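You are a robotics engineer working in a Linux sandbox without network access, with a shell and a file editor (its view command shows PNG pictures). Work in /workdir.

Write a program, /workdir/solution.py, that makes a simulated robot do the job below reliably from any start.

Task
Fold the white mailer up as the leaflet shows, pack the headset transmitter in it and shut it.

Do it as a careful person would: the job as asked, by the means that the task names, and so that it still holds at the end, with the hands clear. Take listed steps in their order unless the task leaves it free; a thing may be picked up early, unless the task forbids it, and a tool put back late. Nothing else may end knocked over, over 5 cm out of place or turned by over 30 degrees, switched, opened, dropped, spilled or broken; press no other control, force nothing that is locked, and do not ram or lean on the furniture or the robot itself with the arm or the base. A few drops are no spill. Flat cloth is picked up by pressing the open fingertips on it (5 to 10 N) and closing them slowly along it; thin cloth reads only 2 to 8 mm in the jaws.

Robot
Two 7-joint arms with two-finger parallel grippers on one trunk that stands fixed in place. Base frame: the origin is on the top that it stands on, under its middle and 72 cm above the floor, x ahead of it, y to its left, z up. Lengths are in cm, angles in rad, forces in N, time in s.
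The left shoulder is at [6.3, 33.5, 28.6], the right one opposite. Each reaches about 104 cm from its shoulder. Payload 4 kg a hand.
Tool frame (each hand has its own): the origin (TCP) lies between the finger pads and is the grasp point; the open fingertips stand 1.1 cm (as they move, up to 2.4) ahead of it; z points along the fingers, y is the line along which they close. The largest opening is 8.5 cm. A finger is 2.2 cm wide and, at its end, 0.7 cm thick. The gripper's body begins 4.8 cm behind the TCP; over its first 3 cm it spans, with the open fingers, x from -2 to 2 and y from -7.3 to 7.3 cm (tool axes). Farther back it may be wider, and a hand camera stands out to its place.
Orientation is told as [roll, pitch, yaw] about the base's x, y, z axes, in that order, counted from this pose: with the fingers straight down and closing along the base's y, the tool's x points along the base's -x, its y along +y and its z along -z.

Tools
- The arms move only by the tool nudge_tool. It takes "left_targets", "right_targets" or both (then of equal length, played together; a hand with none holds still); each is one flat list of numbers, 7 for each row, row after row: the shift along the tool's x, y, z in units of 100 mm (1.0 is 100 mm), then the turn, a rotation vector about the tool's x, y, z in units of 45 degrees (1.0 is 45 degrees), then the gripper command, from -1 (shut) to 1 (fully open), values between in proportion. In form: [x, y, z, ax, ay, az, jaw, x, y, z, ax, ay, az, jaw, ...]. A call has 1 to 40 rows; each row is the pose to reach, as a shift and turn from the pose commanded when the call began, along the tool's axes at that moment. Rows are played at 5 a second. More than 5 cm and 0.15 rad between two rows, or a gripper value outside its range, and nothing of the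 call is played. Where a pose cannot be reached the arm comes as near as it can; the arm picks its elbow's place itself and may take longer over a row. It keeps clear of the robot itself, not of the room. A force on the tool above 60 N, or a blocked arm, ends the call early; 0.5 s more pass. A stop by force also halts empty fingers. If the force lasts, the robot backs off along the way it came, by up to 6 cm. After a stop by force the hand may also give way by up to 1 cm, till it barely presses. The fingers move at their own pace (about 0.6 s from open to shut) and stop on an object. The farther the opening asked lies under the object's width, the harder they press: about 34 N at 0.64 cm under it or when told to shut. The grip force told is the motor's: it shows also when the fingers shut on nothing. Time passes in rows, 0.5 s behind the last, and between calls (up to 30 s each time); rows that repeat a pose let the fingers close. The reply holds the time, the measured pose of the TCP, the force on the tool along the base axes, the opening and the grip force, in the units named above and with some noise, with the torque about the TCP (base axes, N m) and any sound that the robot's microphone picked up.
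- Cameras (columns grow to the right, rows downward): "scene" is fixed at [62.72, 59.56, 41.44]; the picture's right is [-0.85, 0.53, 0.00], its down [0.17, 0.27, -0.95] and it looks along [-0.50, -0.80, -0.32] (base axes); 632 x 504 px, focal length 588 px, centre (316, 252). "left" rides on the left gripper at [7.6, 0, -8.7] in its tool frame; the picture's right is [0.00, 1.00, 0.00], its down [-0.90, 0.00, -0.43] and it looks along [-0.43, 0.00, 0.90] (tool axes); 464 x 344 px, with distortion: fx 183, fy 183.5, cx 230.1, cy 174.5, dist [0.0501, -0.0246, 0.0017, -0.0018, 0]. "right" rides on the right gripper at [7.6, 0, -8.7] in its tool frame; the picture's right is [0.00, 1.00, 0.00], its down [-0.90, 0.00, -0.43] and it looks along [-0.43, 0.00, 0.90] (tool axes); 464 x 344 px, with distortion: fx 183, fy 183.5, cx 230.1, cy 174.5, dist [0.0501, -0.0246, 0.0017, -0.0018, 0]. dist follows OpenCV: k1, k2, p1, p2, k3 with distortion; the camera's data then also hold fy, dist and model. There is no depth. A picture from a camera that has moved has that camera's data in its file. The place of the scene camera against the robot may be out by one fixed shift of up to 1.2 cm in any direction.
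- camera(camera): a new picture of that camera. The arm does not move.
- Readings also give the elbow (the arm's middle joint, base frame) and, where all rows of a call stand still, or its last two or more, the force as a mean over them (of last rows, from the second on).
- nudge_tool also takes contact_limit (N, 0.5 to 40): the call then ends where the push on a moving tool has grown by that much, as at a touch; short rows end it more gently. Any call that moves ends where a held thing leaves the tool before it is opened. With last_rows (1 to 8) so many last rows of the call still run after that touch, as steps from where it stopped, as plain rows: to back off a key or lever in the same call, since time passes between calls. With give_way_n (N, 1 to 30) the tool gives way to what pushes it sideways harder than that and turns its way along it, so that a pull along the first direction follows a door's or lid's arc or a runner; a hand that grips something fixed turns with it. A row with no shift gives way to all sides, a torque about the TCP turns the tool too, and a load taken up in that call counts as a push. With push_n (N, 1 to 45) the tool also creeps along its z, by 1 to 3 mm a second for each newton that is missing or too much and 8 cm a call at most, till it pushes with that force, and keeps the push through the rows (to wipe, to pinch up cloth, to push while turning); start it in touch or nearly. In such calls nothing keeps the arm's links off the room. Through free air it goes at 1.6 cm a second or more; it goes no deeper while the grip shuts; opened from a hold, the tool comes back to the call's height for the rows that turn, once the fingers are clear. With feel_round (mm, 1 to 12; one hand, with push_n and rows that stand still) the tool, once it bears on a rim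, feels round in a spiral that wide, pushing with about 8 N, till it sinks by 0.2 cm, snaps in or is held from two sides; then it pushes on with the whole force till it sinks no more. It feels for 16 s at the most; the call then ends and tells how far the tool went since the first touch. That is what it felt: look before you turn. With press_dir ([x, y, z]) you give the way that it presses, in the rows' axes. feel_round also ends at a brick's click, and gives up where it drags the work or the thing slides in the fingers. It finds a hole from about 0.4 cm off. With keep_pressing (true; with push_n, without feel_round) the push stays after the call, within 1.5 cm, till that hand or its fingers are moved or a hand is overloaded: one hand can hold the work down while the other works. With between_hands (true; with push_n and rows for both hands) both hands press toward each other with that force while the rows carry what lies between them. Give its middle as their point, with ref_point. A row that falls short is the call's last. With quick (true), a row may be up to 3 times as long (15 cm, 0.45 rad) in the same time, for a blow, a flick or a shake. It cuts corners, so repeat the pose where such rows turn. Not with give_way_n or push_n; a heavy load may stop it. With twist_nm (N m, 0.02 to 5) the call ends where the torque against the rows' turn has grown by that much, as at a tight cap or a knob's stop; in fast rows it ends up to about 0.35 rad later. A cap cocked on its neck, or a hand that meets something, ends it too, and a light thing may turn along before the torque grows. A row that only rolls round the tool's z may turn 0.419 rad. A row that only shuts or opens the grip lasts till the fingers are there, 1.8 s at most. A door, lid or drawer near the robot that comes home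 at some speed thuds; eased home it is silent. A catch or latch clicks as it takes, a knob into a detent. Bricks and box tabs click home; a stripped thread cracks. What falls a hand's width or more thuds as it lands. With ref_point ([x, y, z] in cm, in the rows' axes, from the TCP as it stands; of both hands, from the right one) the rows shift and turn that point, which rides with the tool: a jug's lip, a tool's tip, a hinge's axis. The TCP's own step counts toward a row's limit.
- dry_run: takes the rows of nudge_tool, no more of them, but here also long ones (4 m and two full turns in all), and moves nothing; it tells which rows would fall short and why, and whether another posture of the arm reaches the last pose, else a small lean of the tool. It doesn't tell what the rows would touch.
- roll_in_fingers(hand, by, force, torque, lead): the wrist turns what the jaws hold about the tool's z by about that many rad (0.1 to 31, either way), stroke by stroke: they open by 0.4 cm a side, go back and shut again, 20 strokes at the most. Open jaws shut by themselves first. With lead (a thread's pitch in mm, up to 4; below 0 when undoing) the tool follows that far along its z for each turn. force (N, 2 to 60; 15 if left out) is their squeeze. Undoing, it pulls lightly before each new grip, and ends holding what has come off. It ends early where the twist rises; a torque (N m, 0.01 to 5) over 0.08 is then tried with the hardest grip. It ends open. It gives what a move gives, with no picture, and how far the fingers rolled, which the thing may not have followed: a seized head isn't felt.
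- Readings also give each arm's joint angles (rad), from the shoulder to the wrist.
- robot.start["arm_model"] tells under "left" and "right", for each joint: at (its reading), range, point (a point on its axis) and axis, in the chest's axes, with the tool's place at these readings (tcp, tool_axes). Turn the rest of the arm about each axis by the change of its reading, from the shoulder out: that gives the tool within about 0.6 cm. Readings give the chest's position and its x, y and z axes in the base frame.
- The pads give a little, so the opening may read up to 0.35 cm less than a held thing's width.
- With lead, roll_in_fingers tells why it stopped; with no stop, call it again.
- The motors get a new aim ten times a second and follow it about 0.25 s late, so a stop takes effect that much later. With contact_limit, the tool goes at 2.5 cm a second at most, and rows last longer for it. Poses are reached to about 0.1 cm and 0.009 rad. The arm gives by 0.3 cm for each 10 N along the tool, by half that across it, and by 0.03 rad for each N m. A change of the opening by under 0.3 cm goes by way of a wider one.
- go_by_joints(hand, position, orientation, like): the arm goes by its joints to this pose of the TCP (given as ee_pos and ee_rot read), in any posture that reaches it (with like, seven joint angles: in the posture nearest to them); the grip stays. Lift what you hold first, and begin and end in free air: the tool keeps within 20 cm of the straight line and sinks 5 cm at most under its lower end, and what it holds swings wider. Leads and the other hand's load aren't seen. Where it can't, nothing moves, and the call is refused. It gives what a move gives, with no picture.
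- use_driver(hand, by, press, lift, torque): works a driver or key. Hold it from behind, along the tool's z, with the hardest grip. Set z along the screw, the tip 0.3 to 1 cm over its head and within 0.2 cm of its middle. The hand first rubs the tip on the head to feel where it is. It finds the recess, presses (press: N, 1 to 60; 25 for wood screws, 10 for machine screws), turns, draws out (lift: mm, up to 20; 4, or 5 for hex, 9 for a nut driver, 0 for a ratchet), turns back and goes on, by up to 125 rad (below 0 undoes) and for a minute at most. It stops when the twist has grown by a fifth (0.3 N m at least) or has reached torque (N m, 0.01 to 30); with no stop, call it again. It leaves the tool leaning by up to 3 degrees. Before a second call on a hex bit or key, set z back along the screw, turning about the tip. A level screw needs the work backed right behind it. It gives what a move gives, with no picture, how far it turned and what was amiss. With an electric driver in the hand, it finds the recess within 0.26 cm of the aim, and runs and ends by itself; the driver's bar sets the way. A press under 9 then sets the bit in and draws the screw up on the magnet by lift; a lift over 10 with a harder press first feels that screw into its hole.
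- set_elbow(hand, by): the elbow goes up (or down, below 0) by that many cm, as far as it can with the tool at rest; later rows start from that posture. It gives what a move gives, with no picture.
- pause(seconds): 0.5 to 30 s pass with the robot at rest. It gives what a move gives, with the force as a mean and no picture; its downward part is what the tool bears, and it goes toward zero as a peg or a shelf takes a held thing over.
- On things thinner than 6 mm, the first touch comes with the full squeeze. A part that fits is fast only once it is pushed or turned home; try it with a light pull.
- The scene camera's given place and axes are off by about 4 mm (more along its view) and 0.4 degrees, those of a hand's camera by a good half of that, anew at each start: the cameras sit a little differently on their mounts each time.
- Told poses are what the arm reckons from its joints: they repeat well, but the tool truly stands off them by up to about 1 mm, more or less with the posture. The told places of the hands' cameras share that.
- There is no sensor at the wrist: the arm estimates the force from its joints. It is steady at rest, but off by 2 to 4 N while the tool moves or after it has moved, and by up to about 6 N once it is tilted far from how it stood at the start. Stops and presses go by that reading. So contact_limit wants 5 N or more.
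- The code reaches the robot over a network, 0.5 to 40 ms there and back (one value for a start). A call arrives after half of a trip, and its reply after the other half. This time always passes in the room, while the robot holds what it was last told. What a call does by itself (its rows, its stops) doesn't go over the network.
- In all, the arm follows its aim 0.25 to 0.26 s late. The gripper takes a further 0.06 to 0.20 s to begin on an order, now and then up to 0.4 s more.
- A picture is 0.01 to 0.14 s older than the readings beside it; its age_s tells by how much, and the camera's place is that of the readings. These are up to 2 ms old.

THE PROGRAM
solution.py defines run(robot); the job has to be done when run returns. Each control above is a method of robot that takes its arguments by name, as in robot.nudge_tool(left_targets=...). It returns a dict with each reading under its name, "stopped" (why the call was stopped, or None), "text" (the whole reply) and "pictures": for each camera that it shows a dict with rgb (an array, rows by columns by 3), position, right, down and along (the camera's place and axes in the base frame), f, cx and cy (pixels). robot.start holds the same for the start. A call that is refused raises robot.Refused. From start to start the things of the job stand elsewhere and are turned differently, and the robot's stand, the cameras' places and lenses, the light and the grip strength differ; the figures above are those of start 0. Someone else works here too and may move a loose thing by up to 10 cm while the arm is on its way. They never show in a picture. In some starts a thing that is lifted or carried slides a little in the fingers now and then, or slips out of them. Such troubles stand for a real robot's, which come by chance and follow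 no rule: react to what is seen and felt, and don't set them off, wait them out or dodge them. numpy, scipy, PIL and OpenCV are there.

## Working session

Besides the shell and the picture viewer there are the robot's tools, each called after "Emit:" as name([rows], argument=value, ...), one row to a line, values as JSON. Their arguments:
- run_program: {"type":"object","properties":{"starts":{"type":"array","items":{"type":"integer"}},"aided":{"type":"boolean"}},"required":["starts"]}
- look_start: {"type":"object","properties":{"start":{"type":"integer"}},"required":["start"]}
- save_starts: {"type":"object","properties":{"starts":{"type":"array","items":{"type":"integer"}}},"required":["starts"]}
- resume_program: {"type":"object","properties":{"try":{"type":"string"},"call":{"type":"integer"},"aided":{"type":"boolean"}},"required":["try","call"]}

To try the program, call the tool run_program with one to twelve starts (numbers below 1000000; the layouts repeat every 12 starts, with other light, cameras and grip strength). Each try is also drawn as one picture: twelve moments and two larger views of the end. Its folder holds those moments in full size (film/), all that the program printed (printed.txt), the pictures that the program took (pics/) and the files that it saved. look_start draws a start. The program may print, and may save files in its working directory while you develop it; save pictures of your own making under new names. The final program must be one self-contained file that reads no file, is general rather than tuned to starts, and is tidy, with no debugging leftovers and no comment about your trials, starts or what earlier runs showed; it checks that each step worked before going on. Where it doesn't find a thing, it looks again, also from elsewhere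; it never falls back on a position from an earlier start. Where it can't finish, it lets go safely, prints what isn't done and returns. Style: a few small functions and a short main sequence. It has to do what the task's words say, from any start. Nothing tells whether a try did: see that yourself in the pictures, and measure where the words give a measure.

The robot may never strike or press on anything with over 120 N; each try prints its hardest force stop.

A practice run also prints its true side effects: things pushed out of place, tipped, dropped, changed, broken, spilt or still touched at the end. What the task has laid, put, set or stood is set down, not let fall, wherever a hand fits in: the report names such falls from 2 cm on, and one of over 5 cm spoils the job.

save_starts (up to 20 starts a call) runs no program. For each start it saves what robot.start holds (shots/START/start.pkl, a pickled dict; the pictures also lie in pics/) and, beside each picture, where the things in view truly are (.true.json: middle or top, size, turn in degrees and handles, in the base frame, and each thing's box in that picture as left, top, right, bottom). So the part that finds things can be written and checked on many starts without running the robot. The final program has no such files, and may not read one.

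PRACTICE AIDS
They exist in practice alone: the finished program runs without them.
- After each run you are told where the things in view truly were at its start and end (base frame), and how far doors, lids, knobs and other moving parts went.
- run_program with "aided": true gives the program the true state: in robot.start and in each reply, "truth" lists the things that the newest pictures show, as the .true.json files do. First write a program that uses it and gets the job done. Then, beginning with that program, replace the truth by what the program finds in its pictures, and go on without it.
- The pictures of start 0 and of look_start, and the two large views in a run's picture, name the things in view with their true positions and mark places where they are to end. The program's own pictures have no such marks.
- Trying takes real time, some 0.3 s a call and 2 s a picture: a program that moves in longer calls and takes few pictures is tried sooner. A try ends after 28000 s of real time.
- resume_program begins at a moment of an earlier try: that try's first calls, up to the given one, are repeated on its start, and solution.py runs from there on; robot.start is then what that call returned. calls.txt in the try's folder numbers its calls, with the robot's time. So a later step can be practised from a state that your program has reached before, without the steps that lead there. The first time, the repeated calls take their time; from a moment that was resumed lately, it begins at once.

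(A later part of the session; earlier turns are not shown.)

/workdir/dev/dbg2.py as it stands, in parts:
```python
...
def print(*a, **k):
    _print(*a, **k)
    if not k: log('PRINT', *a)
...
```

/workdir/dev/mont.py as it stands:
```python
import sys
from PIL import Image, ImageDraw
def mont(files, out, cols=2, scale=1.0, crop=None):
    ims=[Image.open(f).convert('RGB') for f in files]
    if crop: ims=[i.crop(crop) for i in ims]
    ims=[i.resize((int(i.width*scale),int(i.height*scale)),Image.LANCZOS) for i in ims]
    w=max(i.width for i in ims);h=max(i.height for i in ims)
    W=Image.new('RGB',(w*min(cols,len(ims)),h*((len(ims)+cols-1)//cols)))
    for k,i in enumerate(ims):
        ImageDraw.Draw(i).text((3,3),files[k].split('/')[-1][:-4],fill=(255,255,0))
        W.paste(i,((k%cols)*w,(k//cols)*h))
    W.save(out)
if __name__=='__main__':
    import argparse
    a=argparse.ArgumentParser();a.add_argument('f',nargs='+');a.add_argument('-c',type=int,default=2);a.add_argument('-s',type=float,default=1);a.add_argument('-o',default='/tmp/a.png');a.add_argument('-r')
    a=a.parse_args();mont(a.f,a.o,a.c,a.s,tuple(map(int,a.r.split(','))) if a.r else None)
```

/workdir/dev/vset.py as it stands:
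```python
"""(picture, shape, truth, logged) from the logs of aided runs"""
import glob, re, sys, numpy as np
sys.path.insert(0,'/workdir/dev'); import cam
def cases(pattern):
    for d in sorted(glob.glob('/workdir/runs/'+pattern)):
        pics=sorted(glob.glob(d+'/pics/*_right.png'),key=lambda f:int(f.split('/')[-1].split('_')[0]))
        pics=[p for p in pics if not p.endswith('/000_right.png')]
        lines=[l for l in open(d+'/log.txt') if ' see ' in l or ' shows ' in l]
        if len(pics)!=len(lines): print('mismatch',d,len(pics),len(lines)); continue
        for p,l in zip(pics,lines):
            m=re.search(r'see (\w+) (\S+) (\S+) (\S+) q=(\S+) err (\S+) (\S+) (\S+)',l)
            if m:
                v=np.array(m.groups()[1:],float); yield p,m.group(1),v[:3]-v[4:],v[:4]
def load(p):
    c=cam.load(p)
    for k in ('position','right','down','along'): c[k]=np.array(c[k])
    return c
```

Emit:
run_program(starts=[12,14,15,18,19,21], aided=true)

```text
start 12: the program ran to its end; ended at 610 s after 319 calls; force stops 0; side effects: none; picture: runs/030_start12/film.png
truly, at the start (base frame, cm): white mailer middle [21.2, -1.5, 0.2], turned 98.0 degrees; headset transmitter middle [23.2, -35.9, 1.2], turned 133.0 degrees; white mailer inside top [20.9, -1.5, 0.3], turned 98.0 degrees; white mailer left inner wall middle [23.6, -17.9, 0.2], turned to 0.0 degrees (shut 90.0, open 0.0); white mailer left wall top middle [23.2, -15.1, 0.2], turned to 0.0 degrees (shut 90.0, open 0.0); white mailer left outer wall middle [22.8, -12.3, 0.2], turned to -0.0 degrees (shut 90.0, open 0.0); white mailer left front ear middle [30.3, -10.6, 0.2], turned to -0.0 degrees (shut 90.0, open 0.0); white mailer front wall middle [28.9, -0.4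, 0.2], turned to 0.0 degrees (shut 90.0, open 0.0); white mailer left back ear middle [15.1, -12.7, 0.2], turned to 0.0 degrees (shut 90.0, open 0.0); white mailer right front ear middle [27.4, 9.8, 0.2], turned to -0.0 degrees (shut 90.0, open 0.0); white mailer left lid wing middle [7.1, -12.6, 0.2], turned to 0.0 degrees (shut 90.0, open 0.0)
truly, at the end (base frame, cm): white mailer lid middle [24.4, 5.2, 5.0], turned to 91.1 degrees (shut 90.0, open 0.0); white mailer back wall middle [19.2, 5.1, 2.7], turned to 91.5 degrees (shut 90.0, open 0.0); white mailer right wall top middle [24.3, 13.2, 5.2], turned to 92.6 degrees (shut 90.0, open 0.0); white mailer left wall top middle [24.6, -2.9, 5.3], turned to 90.4 degrees (shut 90.0, open 0.0); white mailer right lid wing middle [24.3, 12.4, 3.2], turned to 88.7 degrees (shut 90.0, open 0.0); white mailer left lid wing middle [24.6, -2.0, 3.2], turned to 90.6 degrees (shut 90.0, open 0.0); white mailer right inner wall middle [24.3, 12.8, 2.7], turned to 86.6 degrees (shut 90.0, open 0.0); white mailer left inner wall middle [24.6, -2.5, 2.7], turned to 88.7 degrees (shut 90.0, open 0.0); white mailer front wall middle [29.7, 5.3, 2.7], turned to 88.9 degrees (shut 90.0, open 0.0); white mailer right outer wall middle [24.3, 13.5, 2.7], turned to 89.5 degrees (shut 90.0, open 0.0); white mailer left outer wall middle [24.6, -3.2, 2.7], turned to 89.4 degrees (shut 90.0, open 0.0); white mailer right front ear middle [27.3, 13.2, 2.6], turned to 89.4 degrees (shut 90.0, open 0.0); white mailer left front ear middle [27.6, -2.8, 2.6], turned to 89.4 degrees (shut 90.0, open 0.0); leaflet middle [-19.9, -2.2, 13.3], turned 85.0 degrees
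truly, parts that move: white mailer left inner wall turns from 90 (shut) to 0 (open) degrees: 0 at the start, 0 to 109.5 on the way, 88.7 at the end; white mailer left wall top turns from 90 (shut) to 0 (open) degrees: 0 at the start, 0 to 99.3 on the way, 90.4 at the end; white mailer left outer wall turns from 90 (shut) to 0 (open) degrees: -0 at the start, -1.5 to 90.6 on the way, 89.4 at the end; white mailer left front ear turns from 90 (shut) to 0 (open) degrees: -0 at the start, -49.5 to 165.6 on the way, 89.4 at the end; white mailer front wall turns from 90 (shut) to 0 (open) degrees: 0 at the start, 0 to 152 on the way, 88.9 at the end; white mailer left back ear turns from 90 (shut) to 0 (open) degrees: 0 at the start, -49.3 to 162.4 on the way, 89.4 at the end; white mailer right front ear turns from 90 (shut) to 0 (open) degrees: -0 at the start, -49.5 to 167.9 on the way, 89.4 at the end; white mailer left lid wing turns from 90 (shut) to 0 (open) degrees: 0 at the start, -42.9 to 157.2 on the way, 90.6 at the end
Could not fold the right side: an ear is stuck

start 14: the program ran to its end; ended at 380 s after 201 calls; force stops 1, the hardest at 61 N; side effects: none; picture: runs/030_start14/film.png
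truly, at the start (base frame, cm): white mailer middle [14.5, -3.6, 0.2], turned 67.0 degrees; headset transmitter middle [17.6, -33.8, 1.2], turned -89.0 degrees; white mailer inside top [14.2, -3.5, 0.3], turned 67.0 degrees; white mailer right front ear middle [25.6, 2.9, 0.2], turned to -0.0 degrees (shut 90.0, open 0.0); white mailer front wall middle [21.7, -6.6, 0.2], turned to 0.0 degrees (shut 90.0, open 0.0); white mailer right outer wall middle [18.7, 6.4, 0.2], turned to -0.0 degrees (shut 90.0, open 0.0); white mailer right wall top middle [19.8, 9.1, 0.2], turned to 0.0 degrees (shut 90.0, open 0.0); white mailer right inner wall middle [20.9, 11.7, 0.2], turned to 0.0 degrees (shut 90.0, open 0.0); white mailer left front ear middle [17.7, -16.1, 0.2], turned to -0.0 degrees (shut 90.0, open 0.0); white mailer right back ear middle [11.4, 8.8, 0.2], turned to 0.0 degrees (shut 90.0, open 0.0); white mailer left outer wall middle [10.4, -13.7, 0.2], turned to -0.0 degrees (shut 90.0, open 0.0); white mailer back wall middle [7.3, -0.6, 0.2], turned to -0.0 degrees (shut 90.0, open 0.0); white mailer left inner wall middle [8.2, -19.0, 0.2], turned to 0.0 degrees (shut 90.0, open 0.0); white mailer left wall top middle [9.2, -16.4, 0.2], turned to 0.0 degrees (shut 90.0, open 0.0); white mailer left back ear middle [3.5, -10.2, 0.2], turned to 0.0 degrees (shut 90.0, open 0.0); white mailer right lid wing middle [3.7, 10.7, 0.2], turned to 0.0 degrees (shut 90.0, open 0.0)
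truly, at the end (base frame, cm): white mailer middle [29.5, 11.0, 0.2], turned 92.0 degrees; headset transmitter middle [17.6, -33.8, 1.2], turned -89.0 degrees; white mailer inside top [29.1, 11.0, 0.3], turned 92.0 degrees; white mailer right inner wall middle [29.1, 22.3, 6.9], turned to -22.6 degrees (shut 90.0, open 0.0); white mailer tuck flap middle [24.1, 10.8, 17.6], turned to -0.0 degrees (shut 90.0, open 0.0); white mailer right wall top middle [29.1, 22.7, 4.1], turned to 73.7 degrees (shut 90.0, open 0.0); white mailer right front ear middle [32.3, 18.7, 2.6], turned to 99.6 degrees (shut 90.0, open 0.0); white mailer right lid wing middle [23.9, 19.8, 10.5], turned to 0.2 degrees (shut 90.0, open 0.0); white mailer right outer wall middle [29.1, 21.1, 2.0], turned to 45.4 degrees (shut 90.0, open 0.0); white mailer right back ear middle [26.2, 18.8, 2.6], turned to 92.8 degrees (shut 90.0, open 0.0); white mailer front wall middle [34.8, 11.2, 2.7], turned to 89.5 degrees (shut 90.0, open 0.0); white mailer lid middle [24.2, 10.8, 10.4], turned to -0.2 degrees (shut 90.0, open 0.0); white mailer left lid wing middle [24.5, 1.8, 10.5], turned to 0.3 degrees (shut 90.0, open 0.0); cap electrode middle [16.8, 41.8, 1.8], turned 90.0 degrees; white mailer back wall middle [24.2, 10.8, 2.7], turned to 89.6 degrees (shut 90.0, open 0.0); cap electrode middle [16.8, 46.2, 1.8], turned 90.0 degrees
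truly, parts that move: white mailer right front ear turns from 90 (shut) to 0 (open) degrees: -0 at the start, -48.1 to 172 on the way, 99.6 at the end; white mailer front wall turns from 90 (shut) to 0 (open) degrees: 0 at the start, 0 to 151.6 on the way, 89.5 at the end; white mailer right outer wall turns from 90 (shut) to 0 (open) degrees: -0 at the start, -0.1 to 90.6 on the way, 45.4 at the end; white mailer right wall top turns from 90 (shut) to 0 (open) degrees: 0 at the start, -0.8 to 132 on the way, 73.7 at the end; white mailer right inner wall turns from 90 (shut) to 0 (open) degrees: 0 at the start, -63.5 to 13.3 on the way, -22.6 at the end; white mailer left front ear turns from 90 (shut) to 0 (open) degrees: -0 at the start, -48.1 to 164.1 on the way, 89.4 at the end; white mailer right back ear turns from 90 (shut) to 0 (open) degrees: 0 at the start, -47.3 to 160.4 on the way, 92.8 at the end; white mailer left outer wall turns from 90 (shut) to 0 (open) degrees: -0 at the start, -0 to 90.6 on the way, 89.4 at the end
Could not fold the left side: stopped in row 2 (left hand): the force on the tool passed its limit at 61 N (the readings are from after the stop); the commanded pose is now the measured one
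Could not fold the left side: the mailer was not found
Could not fold the left side: the mailer was not found
GAVE UP

start 15: the program ran to its end; ended at 523 s after 293 calls; force stops 0; side effects: none; picture: runs/030_start15/film.png
truly, at the start (base frame, cm): white mailer middle [16.2, -5.4, 0.2], turned 100.0 degrees; headset transmitter middle [20.7, -36.6, 1.2], turned -54.0 degrees; white mailer inside top [15.8, -5.5, 0.3], turned 100.0 degrees; white mailer left inner wall middle [19.0, -21.8, 0.2], turned to 0.0 degrees (shut 90.0, open 0.0); white mailer left wall top middle [18.6, -19.0, 0.2], turned to 0.0 degrees (shut 90.0, open 0.0); white mailer left front ear middle [25.5, -14.2, 0.2], turned to -0.0 degrees (shut 90.0, open 0.0); white mailer left outer wall middle [18.1, -16.1, 0.2], turned to -0.0 degrees (shut 90.0, open 0.0); white mailer front wall middle [23.8, -4.0, 0.2], turned to 0.0 degrees (shut 90.0, open 0.0); white mailer left back ear middle [10.4, -16.8, 0.2], turned to 0.0 degrees (shut 90.0, open 0.0); white mailer right front ear middle [22.0, 6.0, 0.2], turned to -0.0 degrees (shut 90.0, open 0.0); white mailer left lid wing middle [2.4, -17.0, 0.2], turned to 0.0 degrees (shut 90.0, open 0.0)
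truly, at the end (base frame, cm): white mailer middle [24.2, 5.1, 0.2], turned 90.0 degrees; headset transmitter middle [24.5, 5.6, 1.5], turned 90.0 degrees; white mailer inside top [23.8, 5.1, 0.3], turned 90.0 degrees; white mailer tuck flap middle [15.4, 5.1, 16.2], turned to 60.3 degrees (shut 90.0, open 0.0); white mailer right lid wing middle [17.9, 12.3, 10.7], turned to 88.4 degrees (shut 90.0, open 0.0); white mailer right wall top middle [24.2, 13.1, 5.2], turned to 93.2 degrees (shut 90.0, open 0.0); white mailer lid middle [16.3, 5.1, 9.8], turned to -19.9 degrees (shut 90.0, open 0.0); white mailer right front ear middle [27.2, 13.1, 2.6], turned to 89.4 degrees (shut 90.0, open 0.0); white mailer right outer wall middle [24.2, 13.5, 2.7], turned to 89.4 degrees (shut 90.0, open 0.0); white mailer left lid wing middle [17.9, -2.2, 10.7], turned to 88.1 degrees (shut 90.0, open 0.0); white mailer front wall middle [29.5, 5.1, 2.7], turned to 89.7 degrees (shut 90.0, open 0.0); white mailer back wall middle [18.7, 5.1, 2.7], turned to 84.5 degrees (shut 90.0, open 0.0); cap electrode middle [16.8, 41.8, 1.8], turned 90.0 degrees; white mailer left wall top middle [24.2, -2.9, 5.3], turned to 89.7 degrees (shut 90.0, open 0.0); cap electrode middle [16.8, 46.2, 1.8], turned 90.0 degrees; white mailer left inner wall middle [24.2, -2.5, 2.8], turned to 89.5 degrees (shut 90.0, open 0.0)
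truly, parts that move: white mailer left inner wall turns from 90 (shut) to 0 (open) degrees: 0 at the start, 0 to 110 on the way, 89.5 at the end; white mailer left wall top turns from 90 (shut) to 0 (open) degrees: 0 at the start, 0 to 99.4 on the way, 89.7 at the end; white mailer left front ear turns from 90 (shut) to 0 (open) degrees: -0 at the start, -50.8 to 162.9 on the way, 89.4 at the end; white mailer left outer wall turns from 90 (shut) to 0 (open) degrees: -0 at the start, -0 to 90.6 on the way, 89.4 at the end; white mailer front wall turns from 90 (shut) to 0 (open) degrees: 0 at the start, 0 to 152.3 on the way, 89.7 at the end; white mailer left back ear turns from 90 (shut) to 0 (open) degrees: 0 at the start, -46.9 to 160.3 on the way, 89.4 at the end; white mailer right front ear turns from 90 (shut) to 0 (open) degrees: -0 at the start, -50.8 to 166.1 on the way, 89.4 at the end; white mailer left lid wing turns from 90 (shut) to 0 (open) degrees: 0 at the start, 0 to 153.7 on the way, 88.1 at the end
Could not pack the transmitter: the transmitter is not in the box
Could not pack the transmitter: the transmitter was not found
Could not pack the transmitter: the transmitter was not found
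GAVE UP

start 18: the program ran to its end; ended at 528 s after 271 calls; force stops 0; side effects: none; picture: runs/030_start18/film.png
truly, at the start (base frame, cm): white mailer middle [13.2, 0.2, 0.2], turned 85.0 degrees; headset transmitter middle [17.8, -25.1, 1.2], turned 36.0 degrees; white mailer inside top [12.8, 0.2, 0.3], turned 85.0 degrees; white mailer front wall middle [21.0, -0.5, 0.2], turned to 0.0 degrees (shut 90.0, open 0.0); white mailer right front ear middle [21.8, 9.7, 0.2], turned to -0.0 degrees (shut 90.0, open 0.0); white mailer left front ear middle [19.9, -10.7, 0.2], turned to -0.0 degrees (shut 90.0, open 0.0); white mailer right outer wall middle [14.2, 11.1, 0.2], turned to -0.0 degrees (shut 90.0, open 0.0); white mailer right wall top middle [14.5, 13.9, 0.2], turned to 0.0 degrees (shut 90.0, open 0.0); white mailer left outer wall middle [12.2, -10.6, 0.2], turned to -0.0 degrees (shut 90.0, open 0.0); white mailer right inner wall middle [14.8, 16.8, 0.2], turned to 0.0 degrees (shut 90.0, open 0.0); white mailer left wall top middle [12.0, -13.5, 0.2], turned to 0.0 degrees (shut 90.0, open 0.0); white mailer left inner wall middle [11.7, -16.3, 0.2], turned to 0.0 degrees (shut 90.0, open 0.0); white mailer back wall middle [5.4, 0.9, 0.2], turned to -0.0 degrees (shut 90.0, open 0.0); white mailer right back ear middle [6.6, 11.1, 0.2], turned to 0.0 degrees (shut 90.0, open 0.0); white mailer left back ear middle [4.6, -9.3, 0.2], turned to 0.0 degrees (shut 90.0, open 0.0)
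truly, at the end (base frame, cm): white mailer middle [24.6, 5.3, 0.2], turned 90.0 degrees; headset transmitter middle [25.0, 5.6, 1.5], turned 90.0 degrees; white mailer inside top [24.2, 5.3, 0.3], turned 90.0 degrees; white mailer lid middle [24.6, 5.3, 5.0], turned to 91.1 degrees (shut 90.0, open 0.0); white mailer back wall middle [19.4, 5.2, 2.7], turned to 91.5 degrees (shut 90.0, open 0.0); white mailer left wall top middle [24.6, -2.8, 5.3], turned to 89.8 degrees (shut 90.0, open 0.0); white mailer right wall top middle [24.6, 13.3, 5.2], turned to 92.7 degrees (shut 90.0, open 0.0); white mailer left lid wing middle [24.6, -2.0, 3.2], turned to 88.7 degrees (shut 90.0, open 0.0); white mailer right lid wing middle [24.6, 12.5, 3.2], turned to 90.2 degrees (shut 90.0, open 0.0); white mailer left inner wall middle [24.6, -2.4, 2.8], turned to 89.4 degrees (shut 90.0, open 0.0); white mailer tuck flap middle [29.6, 5.3, 2.6], turned to 88.4 degrees (shut 90.0, open 0.0); white mailer right inner wall middle [24.6, 12.9, 2.7], turned to 86.5 degrees (shut 90.0, open 0.0); white mailer front wall middle [29.9, 5.3, 2.7], turned to 88.9 degrees (shut 90.0, open 0.0); white mailer left outer wall middle [24.6, -3.1, 2.7], turned to 89.4 degrees (shut 90.0, open 0.0); white mailer right outer wall middle [24.6, 13.6, 2.7], turned to 89.5 degrees (shut 90.0, open 0.0); white mailer left front ear middle [27.7, -2.7, 2.6], turned to 89.4 degrees (shut 90.0, open 0.0)
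truly, parts that move: white mailer front wall turns from 90 (shut) to 0 (open) degrees: 0 at the start, 0 to 151.6 on the way, 88.9 at the end; white mailer right front ear turns from 90 (shut) to 0 (open) degrees: -0 at the start, -48 to 167.9 on the way, 89.4 at the end; white mailer left front ear turns from 90 (shut) to 0 (open) degrees: -0 at the start, -48 to 165.6 on the way, 89.4 at the end; white mailer right outer wall turns from 90 (shut) to 0 (open) degrees: -0 at the start, -0.1 to 90.7 on the way, 89.5 at the end; white mailer right wall top turns from 90 (shut) to 0 (open) degrees: 0 at the start, -0.7 to 99 on the way, 92.7 at the end; white mailer left outer wall turns from 90 (shut) to 0 (open) degrees: -0 at the start, -0 to 90.6 on the way, 89.4 at the end; white mailer right inner wall turns from 90 (shut) to 0 (open) degrees: 0 at the start, 0 to 109.4 on the way, 86.5 at the end; white mailer left wall top turns from 90 (shut) to 0 (open) degrees: 0 at the start, 0 to 99.3 on the way, 89.8 at the end

start 19: the program ran to its end; ended at 522 s after 283 calls; force stops 0; side effects: none; picture: runs/030_start19/film.png
truly, at the start (base frame, cm): white mailer middle [16.4, -8.0, 0.2], turned 83.0 degrees; headset transmitter middle [-0.4, -22.9, 1.2], turned 37.0 degrees; white mailer inside top [16.0, -7.9, 0.3], turned 83.0 degrees; white mailer left front ear middle [22.9, -19.1, 0.2], turned to -0.0 degrees (shut 90.0, open 0.0); white mailer left inner wall middle [14.5, -24.5, 0.2], turned to 0.0 degrees (shut 90.0, open 0.0); white mailer left wall top middle [14.8, -21.7, 0.2], turned to 0.0 degrees (shut 90.0, open 0.0); white mailer left outer wall middle [15.2, -18.8, 0.2], turned to -0.0 degrees (shut 90.0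, open 0.0); white mailer front wall middle [24.2, -8.9, 0.2], turned to 0.0 degrees (shut 90.0, open 0.0); white mailer left back ear middle [7.6, -17.3, 0.2], turned to 0.0 degrees (shut 90.0, open 0.0); white mailer back wall middle [8.7, -7.1, 0.2], turned to -0.0 degrees (shut 90.0, open 0.0); white mailer right front ear middle [25.3, 1.3, 0.2], turned to -0.0 degrees (shut 90.0, open 0.0); white mailer left lid wing middle [0.0, -15.1, 0.2], turned to 0.0 degrees (shut 90.0, open 0.0); white mailer right outer wall middle [17.7, 2.9, 0.2], turned to -0.0 degrees (shut 90.0, open 0.0); white mailer lid middle [1.1, -6.2, 0.2], turned to -0.0 degrees (shut 90.0, open 0.0); white mailer right wall top middle [18.0, 5.7, 0.2], turned to 0.0 degrees (shut 90.0, open 0.0); white mailer right back ear middle [10.0, 3.1, 0.2], turned to 0.0 degrees (shut 90.0, open 0.0)
truly, at the end (base frame, cm): white mailer middle [23.4, 5.1, 0.2], turned 90.0 degrees; headset transmitter middle [23.8, 5.2, 1.5], turned 90.0 degrees; white mailer inside top [23.0, 5.1, 0.3], turned 90.0 degrees; white mailer left lid wing middle [17.2, -2.3, 10.7], turned to 84.8 degrees (shut 90.0, open 0.0); white mailer left wall top middle [23.4, -2.9, 5.3], turned to 90.3 degrees (shut 90.0, open 0.0); white mailer left outer wall middle [23.4, -3.3, 2.7], turned to 89.4 degrees (shut 90.0, open 0.0); white mailer left inner wall middle [23.4, -2.6, 2.8], turned to 88.9 degrees (shut 90.0, open 0.0); white mailer tuck flap middle [14.7, 5.1, 16.2], turned to 60.5 degrees (shut 90.0, open 0.0); white mailer lid middle [15.6, 5.1, 9.9], turned to -20.4 degrees (shut 90.0, open 0.0); white mailer right wall top middle [23.4, 13.1, 5.2], turned to 92.7 degrees (shut 90.0, open 0.0); white mailer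 right outer wall middle [23.4, 13.4, 2.7], turned to 89.4 degrees (shut 90.0, open 0.0); white mailer right inner wall middle [23.4, 12.7, 2.7], turned to 86.5 degrees (shut 90.0, open 0.0); white mailer back wall middle [18.0, 5.1, 2.7], turned to 85.4 degrees (shut 90.0, open 0.0); white mailer front wall middle [28.7, 5.1, 2.7], turned to 89.5 degrees (shut 90.0, open 0.0); white mailer right lid wing middle [17.2, 12.2, 10.7], turned to 92.2 degrees (shut 90.0, open 0.0); white mailer right back ear middle [20.2, 13.1, 2.7], turned to 89.4 degrees (shut 90.0, open 0.0)
truly, parts that move: white mailer left front ear turns from 90 (shut) to 0 (open) degrees: -0 at the start, -48.4 to 165 on the way, 89.4 at the end; white mailer left inner wall turns from 90 (shut) to 0 (open) degrees: 0 at the start, 0 to 109.1 on the way, 88.9 at the end; white mailer left wall top turns from 90 (shut) to 0 (open) degrees: 0 at the start, 0 to 99.2 on the way, 90.3 at the end; white mailer left outer wall turns from 90 (shut) to 0 (open) degrees: -0 at the start, -0 to 90.6 on the way, 89.4 at the end; white mailer front wall turns from 90 (shut) to 0 (open) degrees: 0 at the start, 0 to 151.7 on the way, 89.5 at the end; white mailer left back ear turns from 90 (shut) to 0 (open) degrees: 0 at the start, -47.3 to 160.6 on the way, 89.4 at the end; white mailer back wall turns from 90 (shut) to 0 (open) degrees: -0 at the start, -0 to 153.3 on the way, 85.4 at the end; white mailer right front ear turns from 90 (shut) to 0 (open) degrees: -0 at the start, -48.4 to 170.4 on the way, 89.4 at the end
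Could not pack the transmitter: the transmitter is not in the box
Could not pack the transmitter: the transmitter was not found
Could not pack the transmitter: stopped in row 11 (right hand): the arm was blocked (upper arm on something outside); the commanded pose is now the measured one
The right hand could not back off: stopped in row 2 (right hand): the arm was blocked (upper arm on something outside); the commanded pose is now the measured one
GAVE UP

start 21: the program ran to its end; ended at 383 s after 199 calls; force stops 0; side effects: none; picture: runs/030_start21/film.png
truly, at the start (base frame, cm): white mailer middle [21.0, -10.4, 0.2], turned 100.0 degrees; headset transmitter middle [17.7, -35.4, 1.2], turned -111.0 degrees; white mailer inside top [20.6, -10.5, 0.3], turned 100.0 degrees; white mailer left inner wall middle [24.0, -26.7, 0.2], turned to 0.0 degrees (shut 90.0, open 0.0); white mailer left wall top middle [23.5, -24.0, 0.2], turned to 0.0 degrees (shut 90.0, open 0.0); white mailer left outer wall middle [23.0, -21.1, 0.2], turned to -0.0 degrees (shut 90.0, open 0.0); white mailer left front ear middle [30.4, -19.1, 0.2], turned to -0.0 degrees (shut 90.0, open 0.0); white mailer left back ear middle [15.3, -21.9, 0.2], turned to 0.0 degrees (shut 90.0, open 0.0); white mailer front wall middle [28.7, -9.0, 0.2], turned to 0.0 degrees (shut 90.0, open 0.0); white mailer left lid wing middle [7.4, -22.1, 0.2], turned to 0.0 degrees (shut 90.0, open 0.0); white mailer right front ear middle [26.7, 1.1, 0.2], turned to -0.0 degrees (shut 90.0, open 0.0); white mailer back wall middle [13.3, -11.8, 0.2], turned to -0.0 degrees (shut 90.0, open 0.0); white mailer right outer wall middle [19.1, 0.3, 0.2], turned to -0.0 degrees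 (shut 90.0, open 0.0); white mailer right wall top middle [18.5, 3.2, 0.2], turned to 0.0 degrees (shut 90.0, open 0.0); white mailer right inner wall middle [18.0, 5.9, 0.2], turned to 0.0 degrees (shut 90.0, open 0.0); white mailer lid middle [5.8, -13.2, 0.2], turned to -0.0 degrees (shut 90.0, open 0.0)
truly, at the end (base frame, cm): white mailer middle [29.1, 10.8, 0.2], turned 91.0 degrees; headset transmitter middle [17.7, -35.4, 1.2], turned -111.0 degrees; white mailer inside top [28.7, 10.8, 0.3], turned 91.0 degrees; white mailer right inner wall middle [29.0, 22.6, 7.2], turned to -0.8 degrees (shut 90.0, open 0.0); white mailer tuck flap middle [23.8, 10.7, 17.6], turned to -0.0 degrees (shut 90.0, open 0.0); white mailer right wall top middle [29.0, 22.4, 4.4], turned to 37.5 degrees (shut 90.0, open 0.0); white mailer right front ear middle [32.0, 18.4, 2.6], turned to 99.6 degrees (shut 90.0, open 0.0); white mailer right lid wing middle [23.7, 19.8, 10.5], turned to 0.2 degrees (shut 90.0, open 0.0); white mailer right outer wall middle [29.0, 20.8, 2.1], turned to 49.7 degrees (shut 90.0, open 0.0); white mailer right back ear middle [26.0, 18.7, 2.6], turned to 91.9 degrees (shut 90.0, open 0.0); white mailer front wall middle [34.4, 10.8, 2.7], turned to 89.7 degrees (shut 90.0, open 0.0); white mailer lid middle [23.8, 10.7, 10.4], turned to 0.6 degrees (shut 90.0, open 0.0); white mailer left lid wing middle [23.9, 1.7, 10.5], turned to 0.3 degrees (shut 90.0, open 0.0); cap electrode middle [16.8, 41.8, 1.8], turned 90.0 degrees; white mailer back wall middle [23.8, 10.7, 2.7], turned to 89.4 degrees (shut 90.0, open 0.0); cap electrode middle [16.8, 46.2, 1.8], turned 90.0 degrees
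truly, parts that move: white mailer left inner wall turns from 90 (shut) to 0 (open) degrees: 0 at the start, 0 to 108.9 on the way, 88.1 at the end; white mailer left wall top turns from 90 (shut) to 0 (open) degrees: 0 at the start, 0 to 98.8 on the way, 91.1 at the end; white mailer left outer wall turns from 90 (shut) to 0 (open) degrees: -0 at the start, -0 to 90.6 on the way, 89.4 at the end; white mailer left front ear turns from 90 (shut) to 0 (open) degrees: -0 at the start, -49.8 to 165.4 on the way, 89.4 at the end; white mailer left back ear turns from 90 (shut) to 0 (open) degrees: 0 at the start, -46.2 to 159.8 on the way, 89.4 at the end; white mailer front wall turns from 90 (shut) to 0 (open) degrees: 0 at the start, 0 to 152.1 on the way, 89.7 at the end; white mailer left lid wing turns from 90 (shut) to 0 (open) degrees: 0 at the start, 0 to 0.3 on the way, 0.3 at the end; white mailer right front ear turns from 90 (shut) to 0 (open) degrees: -0 at the start, -49.8 to 172 on the way, 99.6 at the end
Could not fold the left side: the side flap did not roll right over
Could not fold the left side: the mailer was not found
Could not fold the left side: the mailer was not found
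GAVE UP
```

```bash
cd /workdir; for s in 14 21; do echo "--- $s"; sed -n '/mark 6/,$p' runs/030_start$s/log.txt | cut -c1-150 | head -24; done; echo "--- 18"; sed -n '/mark 6/,/mark 7/p' runs/030_start18/log.txt | cut -c1-150; echo '--- 12'; sed -n '/mark 4/,/PRINT/p' runs/030_start12/log.txt | cut -c1-150
```

```text
--- 14
=== mark 6 fold the left side call 144 t 292.3 shift [0.12 0.17 0.  ] 17:31:17
[146] see HALF_BOX 30.68 11.15 0.4 q=0.81 err 0.14 0.31 -0.1 | 
[148] pinch:189 r lag[ 0.12 -0.02  0.02] F2 g0.97 q4=1.76 | LFE=90 LIW=88 LOW=90 LWT=93 M=[30.4,11.1,0.2]/91/0
[149] fold_ear:442 l lag[-0.14 -0.   -0.04] F2 g0.00 q4=2.26 | M=[30.5,11.1,0.2]/91/0
[150] fold_ear:443 l lag[-0.05  0.07  0.02] F1 g0.00 q4=2.17 | LFE=89 M=[30.5,11.2,0.2]/91/0 RBE=160
[151] pause | 
[152] fold_ear:446 l lag[-0.1  -0.04  0.05] F1 g0.00 q4=2.06 | RBE=93
[155] fold_ear:443 l lag[-0.07  0.01  0.09] F3 g0.00 q4=2.20 | M=[30.6,11.2,0.2]/90/0 RFE=172
[156] pause | 
[157] fold_ear:446 l lag[-0.07 -0.02 -0.04] F1 g0.00 q4=2.26 | M=[30.5,11.2,0.2]/90/0 RFE=100
[160] roll_flap:470 l lag[0.33 0.1  0.23] F9 g5.54 q4=2.06 | LIW=87 M=[28.8,10.6,0.3]/100/2 RBE=92 RIW=13 ROW=91 RWT=18
[161] roll_flap:474 l lag[ 0.45 -0.02  0.42] F12 g4.95 q4=2.14 | M=[28.5,10.6,0.2]/101/1 RIW=12 ROW=83 RWT=43
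[162] roll_flap:474 l lag[0.64 0.1  1.19] F29 g4.64 q4=2.16 | M=[28.4,10.5,0.2]/101/0 RIW=-41 ROW=82 RWT=98
[163] roll_flap:474 l lag[0.6  0.7  2.14] F55 g4.52 q4=2.18 | LIW=88 RIW=-64 ROW=72 RWT=132
   ! stop stopped in row 2 (left hand): the force on the tool passed its limit at 61 N (the readings are from after the 
[164] roll_flap:474 l lag[0. 0. 0.] F8 g4.02 q4=2.18 | LFE=90 M=[28.3,10.4,0.2]/100/0 RIW=-26 ROW=64 RWT=119
PRINT Could not fold the left side: stopped in row 2 (left hand): the force on the tool passed its limit at 61 N (the readings are from after the stop
[165] let_go:197 l lag[ 0.04 -0.06  0.13] F5 g5.26 q4=2.18 | M=[29.3,10.8,0.2]/93/0 RBE=94 RIW=-12 ROW=68 RWT=112
[166] let_go:198 l lag[-0.21 -0.07 -0.2 ] F2 g5.03 q4=2.10 | M=[29.5,11.0,0.2]/92/0 RIW=-23 ROW=46 RWT=74
[167] back_off:757 l lag[-0.21  0.01 -0.24] F1 g5.03 q4=1.87 | RBE=93
[168] travel:169 l lag[-0.12 -0.12 -0.37] F2 g5.03 q4=1.59 | 
[169] let_go:197 r lag[0.16 0.04 0.02] F0 g3.55 q4=1.75 | LFE=89 LOW=89 LWT=91 ROW=45
[173] see HALF_BOX 29.83 10.91 0.1 q=0.47 err 0.32 -0.09 -1.7 | 
[175] see HALF_BOX 29.80 10.90 0.3 q=0.44 err 0.29 -0.10 -1.5 | 
--- 21
=== mark 6 fold the left side call 131 t 274.0 shift [-0.19  0.28  0.  ] 17:30:44
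[133] see HALF_BOX 29.38 10.70 1.4 q=0.79 err 0.12 0.33 0.3 | 
[135] pinch:189 r lag[ 0.07  0.03 -0.03] F1 g0.94 q4=1.80 | LBE=90 LFE=90 LIW=88 LOW=90 M=[29.2,10.8,0.2]/92/0
[136] fold_ear:442 l lag[-0.14  0.09 -0.1 ] F5 g0.00 q4=2.32 | M=[29.2,10.7,0.2]/92/0 RBE=-22 RIW=0
[137] fold_ear:443 l lag[-0.02  0.06 -0.12] F3 g0.00 q4=2.21 | M=[29.2,10.8,0.2]/92/0 RBE=160
[138] pause | LBE=89 LFE=89
[139] fold_ear:446 l lag[ 0.02 -0.01 -0.07] F2 g0.00 q4=2.12 | RBE=92
[142] fold_ear:443 l lag[-0.04  0.02 -0.11] F3 g0.00 q4=2.24 | LBE=90 LFE=90 M=[29.4,10.8,0.2]/91/0 RFE=172
[143] pause | LBE=89 LFE=89
[144] fold_ear:446 l lag[ 0.01  0.07 -0.04] F3 g0.00 q4=2.30 | M=[29.3,10.8,0.2]/91/0 RFE=100
[147] roll_flap:470 l lag[0.24 0.06 0.1 ] F5 g5.53 q4=2.10 | M=[27.4,10.2,0.3]/102/2 RIW=13 ROW=91 RWT=20
[148] roll_flap:474 l lag[0.34 0.02 0.18] F6 g5.08 q4=2.17 | M=[27.2,10.1,0.2]/103/1 RIW=12 ROW=88 RWT=40
[149] roll_flap:474 l lag[0.54 0.09 1.01] F24 g5.00 q4=2.19 | M=[27.1,10.0,0.2]/103/0 RIW=11 ROW=91 RWT=41
   ! stop stopped in row 3 (left hand): the held thing left the tool; the commanded pose is now the measured one
[151] roll_flap:474 r lag[-0.27 -0.1  -0.14] F7 g1.40 q4=1.79 | BW=89 M=[27.1,9.9,0.2]/103/0 ROW=85 RWT=62
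[152] roll_flap:474 l lag[0.38 0.05 0.11] F9 g5.98 q4=2.26 | M=[27.0,9.8,0.2]/104/0 ROW=84 RWT=65
[153] roll_flap:474 l lag[ 0.33 -0.01  0.16] F10 g6.12 q4=2.28 | ROW=80 RWT=73
[154] roll_flap:474 l lag[ 0.26 -0.07  0.06] F6 g6.12 q4=2.28 | RIW=10 ROW=77 RWT=76
[155] roll_flap:474 l lag[ 0.17 -0.02 -0.08] F5 g6.09 q4=2.29 | ROW=72 RWT=80
[156] roll_flap:474 l lag[ 0.12  0.04 -0.14] F4 g5.98 q4=2.29 | ROW=69 RWT=82
[157] roll_flap:474 l lag[ 0.1   0.06 -0.13] F3 g5.95 q4=2.29 | M=[27.0,9.8,0.2]/105/0 RIW=9 ROW=70
[158] roll_flap:477 l lag[ 0.08  0.09 -0.04] F4 g5.92 q4=2.29 | ROW=69 RWT=81
[159] roll_flap:477 l lag[ 0.09  0.1  -0.04] F4 g5.92 q4=2.29 | RIW=8 RWT=82
[162] roll_flap:477 l lag[ 0.06  0.13 -0.05] F6 g5.88 q4=2.29 | M=[27.0,9.7,0.2]/105/0 ROW=68 RWT=83
--- 18
=== mark 6 fold the left side call 128 t 268.0 shift [0.06 0.22 0.  ] 17:30:08
[130] see HALF_BOX 29.32 10.54 -0.4 q=0.88 err 0.04 -0.16 -0.4 | 
[132] pinch:189 r lag[ 0.04 -0.09  0.02] F2 g0.97 q4=1.81 | LIW=88 LOW=90 M=[29.4,10.6,0.2]/90/0
[133] fold_ear:442 l lag[-0.08  0.06 -0.17] F3 g0.00 q4=2.29 | RLW=-1
[134] fold_ear:443 l lag[-0.    0.01 -0.15] F2 g0.00 q4=2.20 | M=[29.3,10.6,0.2]/90/0 RBE=165
[135] pause | 
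[136] fold_ear:446 l lag[ 0.02  0.04 -0.07] F4 g0.00 q4=2.09 | M=[29.4,10.6,0.2]/90/0 RBE=95
[139] fold_ear:443 l lag[-0.04  0.03 -0.12] F1 g0.00 q4=2.23 | RFE=168
[140] pause | M=[29.4,10.6,0.2]/89/0
[141] fold_ear:446 l lag[-0.03  0.05 -0.1 ] F2 g0.00 q4=2.29 | M=[29.4,10.6,0.2]/90/0 RFE=97
[144] roll_flap:470 l lag[-0.01  0.07  0.01] F5 g5.32 q4=2.09 | LFE=90 M=[29.3,10.6,0.2]/90/0 RIW=12 ROW=91 RWT=42
[145] roll_flap:474 l lag[-0.02  0.06 -0.02] F3 g4.45 q4=2.17 | LFE=89 RIW=10 RWT=79
[146] roll_flap:474 l lag[-0.05  0.04 -0.02] F3 g4.12 q4=2.22 | RIW=13 RWT=99
[147] roll_flap:474 l lag[-0.    0.03 -0.01] F4 g3.55 q4=2.26 | M=[29.4,10.7,0.2]/90/0 RFE=96 RIW=36
[148] roll_flap:474 l lag[ 0.    0.01 -0.  ] F4 g2.83 q4=2.28 | LFE=90 M=[29.4,10.6,0.2]/90/0 RFE=95 RIW=51
[149] roll_flap:474 l lag[-0.03  0.05 -0.02] F2 g2.24 q4=2.28 | M=[29.3,10.6,0.2]/90/0 RBE=91 RFE=91 RIW=61 ROW=89 RWT=98
[150] roll_flap:474 l lag[-0.02  0.02 -0.05] F3 g1.92 q4=2.28 | M=[29.4,10.7,0.2]/90/1 RBE=89 RFE=89 RIW=77 RWT=87
[151] roll_flap:474 l lag[-0.04 -0.01 -0.06] F3 g1.48 q4=2.29 | M=[29.3,10.7,0.3]/90/1 RIW=96 RWT=75
[152] roll_flap:474 l lag[-0.03  0.07 -0.15] F2 g0.97 q4=2.28 | M=[29.3,10.6,0.4]/90/1 RBE=90 RFE=90 RIW=109 ROW=90 RWT=71
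[153] seat_tabs:484 l lag[-0.01  0.13 -0.05] F1 g0.97 q4=2.29 | M=[29.4,10.6,0.2]/90/0
[154] seat_tabs:486 l lag[-0.06  0.11 -0.07] F1 g0.97 q4=2.29 | M=[29.3,10.6,0.2]/90/0 RIW=101 RWT=79
   ! heard: click, click
[155] seat_tabs:487 l lag[0.   0.08 0.51] F16 g0.97 q4=2.29 | RWT=80
[156] seat_tabs:491 l lag[0.02 0.13 0.5 ] F2 g2.56 q4=2.29 | LFE=89 M=[29.4,10.7,0.2]/90/0 RBE=89 RIW=99
[158] seat_tabs:496 l lag[-0.06 -0.08  0.97] F28 g0.00 q4=2.29 | RBE=90 RIW=86 RWT=94
[159] seat_tabs:497 l lag[-0.08  0.03 -0.14] F1 g0.00 q4=2.24 | RBE=89 RFE=89 ROW=89 RWT=93
[162] let_go:197 r lag[ 0.01 -0.07  0.  ] F2 g3.55 q4=1.81 | LOW=89 LWT=91
   done | 
=== mark 7 fold the left wing call 164 t 337.6 shift [0.06 0.22 0.  ] 17:33:28
--- 12
=== mark 4 raise the back wall call 73 t 149.5 shift [ 0.28 -0.13  0.  ] 17:24:49
[75] see FLAPS 28.47 10.56 0.5 q=0.58 err -0.01 0.08 -0.1 | 
[77] press:182 l lag[-0.03 -0.05  0.82] F25 g0.00 q4=2.30 | 
[79] raise_back:420 r lag[ 0.   -0.06 -0.1 ] F5 g0.00 q4=1.74 | BW=88 RIW=1
[80] overfold:391 r lag[-0.51  0.05  1.21] F30 g0.00 q4=1.72 | BW=143 LBE=-10 M=[28.8,10.5,0.2]/92/0 RBE=-10 RWT=-1
[81] pause | BW=154 LBE=-49 RBE=-49 lid=-1
[82] raise_back:422 r lag[-0.01  0.01 -0.03] F3 g0.00 q4=1.72 | BW=90 LBE=-22 RBE=-22
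   done | 
=== mark 5 fold the right side call 86 t 185.1 shift [ 0.28 -0.13  0.  ] 17:26:37
[87] go_by_joints | 
[89] see FLAPS 28.68 10.65 1.6 q=0.69 err -0.10 0.11 -0.1 | 
[90] slide_to_edge:353 r lag[0.03 0.13 0.03] F2 g8.52 q4=1.70 | BW=86 M=[28.8,10.7,0.2]/92/0 lid=0
[91] slide_to_edge:354 r lag[0.02 0.03 0.32] F9 g8.56 q4=1.71 | 
[92] slide_to_edge:355 r lag[-0.08  0.14  0.3 ] F9 g8.56 q4=1.69 | BW=85 M=[30.3,10.7,0.2]/90/0
[95] see FLAPS 30.21 10.71 -0.1 q=0.69 err -0.07 0.03 -0.1 | 
[98] press:182 l lag[-0.01  0.    0.92] F25 g0.00 q4=2.25 | M=[30.3,10.6,0.2]/90/0
[99] fold_ear:442 r lag[-0.07 -0.19 -0.1 ] F10 g0.00 q4=2.17 | BW=86 LBE=-24 M=[30.3,10.7,0.2]/90/0
[100] fold_ear:443 r lag[ 0.59 -1.47  0.13] F36 g0.00 q4=1.84 | BW=102 LBE=18 LLW=-43 LOW=-2 LWT=3 M=[31.3,15.1,0.2]/102/0 RLW=-1 ROW=1 lid=-7
PRINT Could not fold the right side: an ear is stuck
```

```bash
cd /workdir && for s in 14 21; do grep -h " see " runs/030_start$s/log.txt | head -22 | awk '{print $3,$7,$9,$10,$11}' | tr '\n' ';'; echo; done; for s in 15 19; do echo "--- $s"; sed -n '/mark 10/,$p' runs/030_start$s/log.txt | cut -c1-150 | grep -v "set_down\|let_go" | head -24; done; tail -8 runs/030_start19/log.txt | cut -c1-150;  echo "--- 18"; sed -n '/mark 10/,$p' runs/030_start18/log.txt | cut -c1-150 | grep "see\|shows\|!"; python3 - <<'E'
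exec(open('/workdir/dev/vset.py').read())
L=[]
for s in (15,19,18):
    c=[x for x in cases('030_start%d'%s) if x[1]=='TRANSMITTER' and abs(x[2][1]-5)<2]; print(s,[(x[0][-13:-10],x[3][3]) for x in c][:3]); L.append(c[0][0])
c=[x for x in cases('030_start12') if x[1]=='FLAPS']; L.append(min(c,key=lambda x:x[3][3])[0])
L+=[[x for x in cases('030_start%d'%s) if x[1]=='HALF_BOX'][0][0] for s in (14,21)]
import os; os.system('python3 dev/mont.py '+' '.join(L)+' -c 3 -s 1.2')
E
```

```text
TABLE_CORNER q=1.00 M=[14.5,-3.6,0.2]/67/0 T=[17.6,-33.8,1.2]/-89/0 ;BLANK q=0.81 0.02 0.05 0.1;BLANK q=0.83 0.25 0.21 0.1;BLANK q=0.79 0.23 0.21 -0.3;BLANK q=0.80 0.18 0.22 -0.3;BLANK q=0.75 0.20 0.29 -0.2;BLANK q=0.76 0.19 0.24 -0.1;FLAPS q=0.81 0.08 0.24 -0.1;BLANK q=0.69 0.50 -0.11 -0.3;FLAPS q=0.81 0.31 -0.11 -0.3;FLAPS q=0.79 0.15 0.06 -0.1;FLAPS q=0.65 0.25 0.02 -0.2;FLAPS q=0.64 0.29 0.03 -0.3;FLAPS q=0.61 0.32 0.03 -0.1;FLAPS q=0.69 0.19 0.02 0.2;FLAPS q=0.69 0.13 0.01 0.1;FLAPS q=0.70 0.21 0.03 0.1;FLAPS q=0.72 0.12 0.03 0.0;FLAPS q=0.72 0.16 0.03 -0.0;HALF_BOX q=0.81 0.14 0.31 -0.1;HALF_BOX q=0.47 0.32 -0.09 -1.7;HALF_BOX q=0.44 0.29 -0.10 -1.5;
TABLE_CORNER q=0.95 M=[21.0,-10.4,0.2]/100/0 T=[17.7,-35.4,1.2]/-111/0 ;BLANK q=0.89 0.42 0.29 0.3;BLANK q=0.90 0.31 0.40 0.3;BLANK q=0.90 0.41 0.41 0.2;BLANK q=0.88 0.43 0.29 0.2;BLANK q=0.89 0.41 0.35 0.3;BLANK q=0.89 0.43 0.35 0.3;BLANK q=0.84 0.46 0.35 0.1;FLAPS q=0.84 0.35 0.30 0.3;BLANK q=0.85 -0.03 -0.25 0.3;FLAPS q=0.84 -0.03 -0.25 0.3;FLAPS q=0.83 0.12 -0.01 0.3;FLAPS q=0.69 0.09 0.09 0.3;FLAPS q=0.68 0.15 0.02 0.1;FLAPS q=0.70 0.18 0.04 0.5;FLAPS q=0.78 0.13 0.03 0.5;HALF_BOX q=0.79 0.12 0.33 0.3;HALF_BOX q=0.49 0.13 -0.07 -0.3;HALF_BOX q=0.26 -0.66 -14.45 -6.0;HALF_BOX q=0.24 -0.74 -14.44 -6.1;HALF_BOX q=0.30 -12.64 -7.26 -1.6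;HALF_BOX q=0.51 0.14 -0.09 -0.3;
--- 15
=== mark 10 pack the transmitter call 220 t 436.9 shift [-0.23  0.14  0.  ] 17:38:01
[222] see BOX 24.11 5.20 0.3 q=0.72 err -0.11 0.10 0.3 | 
[223] see TRANSMITTER 26.07 8.31 91.1 q=0.35 err 5.37 44.91 -34.9 | 
[225] see TRANSMITTER 20.53 -37.03 -53.8 q=0.96 err -0.17 -0.43 0.2 | 
[227] see TRANSMITTER 20.73 -37.00 -55.6 q=0.85 err 0.03 -0.40 -1.6 | 
[230] pick_up:692 r lag[0.02 0.01 0.1 ] F5 g5.17 q4=2.42 | T=[20.5,-36.6,1.2]/-48/0
[231] pack:716 r lag[ 0.04 -0.03 -0.02] F1 g5.08 q4=2.42 | T=[20.5,-36.6,2.6]/-47/0
[237] see TRANSMITTER 21.25 -12.30 -1.3 q=0.78 err -0.45 -0.10 -0.3 | 
[240] pick_up:692 r lag[ 0.05 -0.05 -0.01] F1 g4.80 q4=2.48 | T=[21.7,-12.4,1.2]/-1/0
[241] pack:723 r lag[ 0.02 -0.03 -0.06] F2 g4.80 q4=2.47 | T=[21.7,-12.4,2.7]/-1/0
[242] pack:724 r lag[ 0.04 -0.06 -0.03] F1 g4.80 q4=1.90 | T=[24.5,5.6,6.2]/90/0
[249] see BOX 24.09 5.17 0.4 q=0.67 err -0.13 0.07 0.4 | 
[250] see TRANSMITTER 27.04 8.21 88.6 q=0.45 err 2.54 2.61 -1.4 | 
PRINT Could not pack the transmitter: the transmitter is not in the box
[259] see BOX 24.03 5.21 0.4 q=0.71 err -0.19 0.11 0.4 | 
[260] see TRANSMITTER 24.42 5.47 89.9 q=0.35 err -0.08 -0.13 -0.1 | 
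[262] see TRANSMITTER 7.67 -33.10 88.2 q=0.29 err -16.83 -38.70 -1.8 | 
[264] see TRANSMITTER 2.24 -0.83 83.2 q=0.44 err -22.26 -6.43 -6.8 | 
[266] see TRANSMITTER 7.38 -32.29 -51.8 q=0.47 err -17.12 -37.89 38.2 | 
[268] see TRANSMITTER 27.13 9.09 88.8 q=0.57 err 2.63 3.49 -1.2 | 
PRINT Could not pack the transmitter: the transmitter was not found
[277] see BOX 24.02 5.22 0.1 q=0.69 err -0.20 0.12 0.1 | 
[278] see TRANSMITTER 27.01 8.36 88.3 q=0.47 err 2.51 2.76 -1.7 | 
[280] see TRANSMITTER 7.53 -33.14 87.8 q=0.28 err -16.97 -38.74 -2.2 | 
--- 19
=== mark 10 pack the transmitter call 216 t 439.9 shift [-0.13  0.22 -0.  ] 17:38:12
[218] see BOX 23.42 4.90 0.1 q=0.87 err 0.00 -0.20 0.1 | 
[219] see TRANSMITTER 25.37 7.51 90.5 q=0.37 err 25.77 30.41 53.5 | 
[221] see TRANSMITTER 21.77 -45.31 0.8 q=0.34 err 22.17 -22.41 -36.2 | 
[223] see TRANSMITTER -0.59 -23.17 37.3 q=0.86 err -0.19 -0.27 0.3 | 
[225] see TRANSMITTER -0.04 -22.95 36.0 q=0.81 err 0.36 -0.05 -1.0 | 
[226] pick_up:689 r lag[-0.1  -0.02 -0.  ] F2 g7.52 q4=2.53 | 
[227] pick_up:690 r lag[-0.04 -0.03 -0.02] F1 g7.52 q4=2.52 | 
[228] pick_up:692 r lag[-0.04 -0.03 -0.01] F2 g4.80 q4=2.52 | T=[-0.3,-23.1,1.2]/37/0
[229] pack:716 r lag[-0.02  0.02  0.02] F2 g4.80 q4=2.53 | T=[-0.3,-23.1,2.8]/37/0
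[235] see TRANSMITTER 20.74 -12.67 0.7 q=0.78 err -0.36 -0.07 0.7 | 
[236] pick_up:689 r lag[ 0.05 -0.06 -0.01] F1 g7.52 q4=2.48 | 
[237] pick_up:690 r lag[ 0.03 -0.04 -0.  ] F2 g7.52 q4=2.50 | 
[238] pick_up:692 r lag[ 0.03 -0.05  0.02] F2 g4.80 q4=2.50 | T=[21.1,-12.7,1.2]/1/0
[239] pack:723 r lag[-0.02 -0.05  0.02] F1 g4.80 q4=2.49 | T=[21.1,-12.7,2.7]/1/0
[240] pack:724 r lag[ 0.03  0.01 -0.  ] F0 g4.80 q4=1.92 | T=[23.9,5.2,6.2]/90/0
[247] see BOX 23.35 4.85 0.4 q=0.87 err -0.07 -0.25 0.4 | 
[248] see TRANSMITTER 23.96 5.17 90.4 q=0.40 err 0.16 -0.03 0.4 | 
PRINT Could not pack the transmitter: the transmitter is not in the box
[257] see BOX 23.34 4.84 0.5 q=0.90 err -0.08 -0.26 0.5 | 
[258] see TRANSMITTER 23.90 5.20 90.5 q=0.41 err 0.10 0.00 0.5 | 
[260] see TRANSMITTER 12.30 -45.01 0.3 q=0.34 err -11.50 -50.21 -89.7 | 
[262] see TRANSMITTER 1.68 -1.93 63.1 q=0.48 err -22.12 -7.13 -26.9 | 
[264] see TRANSMITTER 2.13 -1.44 79.1 q=0.46 err -21.67 -6.64 -10.9 | 
PRINT Could not pack the transmitter: the transmitter was not found
[275] see BOX 23.33 4.86 0.4 q=0.89 err -0.09 -0.24 0.4 | 
[276] see TRANSMITTER 23.92 5.18 90.9 q=0.40 err 0.12 -0.02 0.9 | 
   ! stop stopped in row 11 (right hand): the arm was blocked (upper arm on something outside); the commanded pose is no
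PRINT Could not pack the transmitter: stopped in row 11 (right hand): the arm was blocked (upper arm on something outside); the commanded pose is now 
   ! stop stopped in row 2 (right hand): the arm was blocked (upper arm on something outside); the commanded pose is now
PRINT The right hand could not back off: stopped in row 2 (right hand): the arm was blocked (upper arm on something outside); the commanded pose is no
PRINT GAVE UP
--- 18
[218] see BOX 24.56 5.10 0.0 q=0.85 err -0.00 -0.12 0.0 | 
[219] see TRANSMITTER 26.55 7.71 91.4 q=0.34 err 8.75 32.81 55.4 | 
[221] see TRANSMITTER 17.74 -25.36 36.6 q=0.85 err -0.06 -0.26 0.6 | 
[223] see TRANSMITTER 18.06 -25.00 35.9 q=0.83 err 0.26 0.10 -0.1 | 
[233] see TRANSMITTER 21.88 -12.45 0.0 q=0.78 err -0.32 -0.05 0.0 | 
[245] see BOX 24.55 5.09 0.1 q=0.82 err -0.01 -0.13 0.1 | 
[246] see TRANSMITTER 27.54 4.69 89.5 q=0.53 err 2.54 -0.81 -0.5 | 
[249] see BOX 24.55 5.08 -0.2 q=0.80 err -0.01 -0.14 -0.2 | 
   ! stop stopped in row 1 (left hand): the held thing left the tool; the commanded pose is now the measured one
   ! stop stopped in row 3 (right hand): the held thing left the tool; the commanded pose is now the measured one
   shows FRONT 0.91
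15 [('285', np.float64(0.45)), ('296', np.float64(0.35)), ('298', np.float64(0.29))]
19 [('283', np.float64(0.4)), ('294', np.float64(0.41)), ('296', np.float64(0.34))]
18 [('281', np.float64(0.53))]
```

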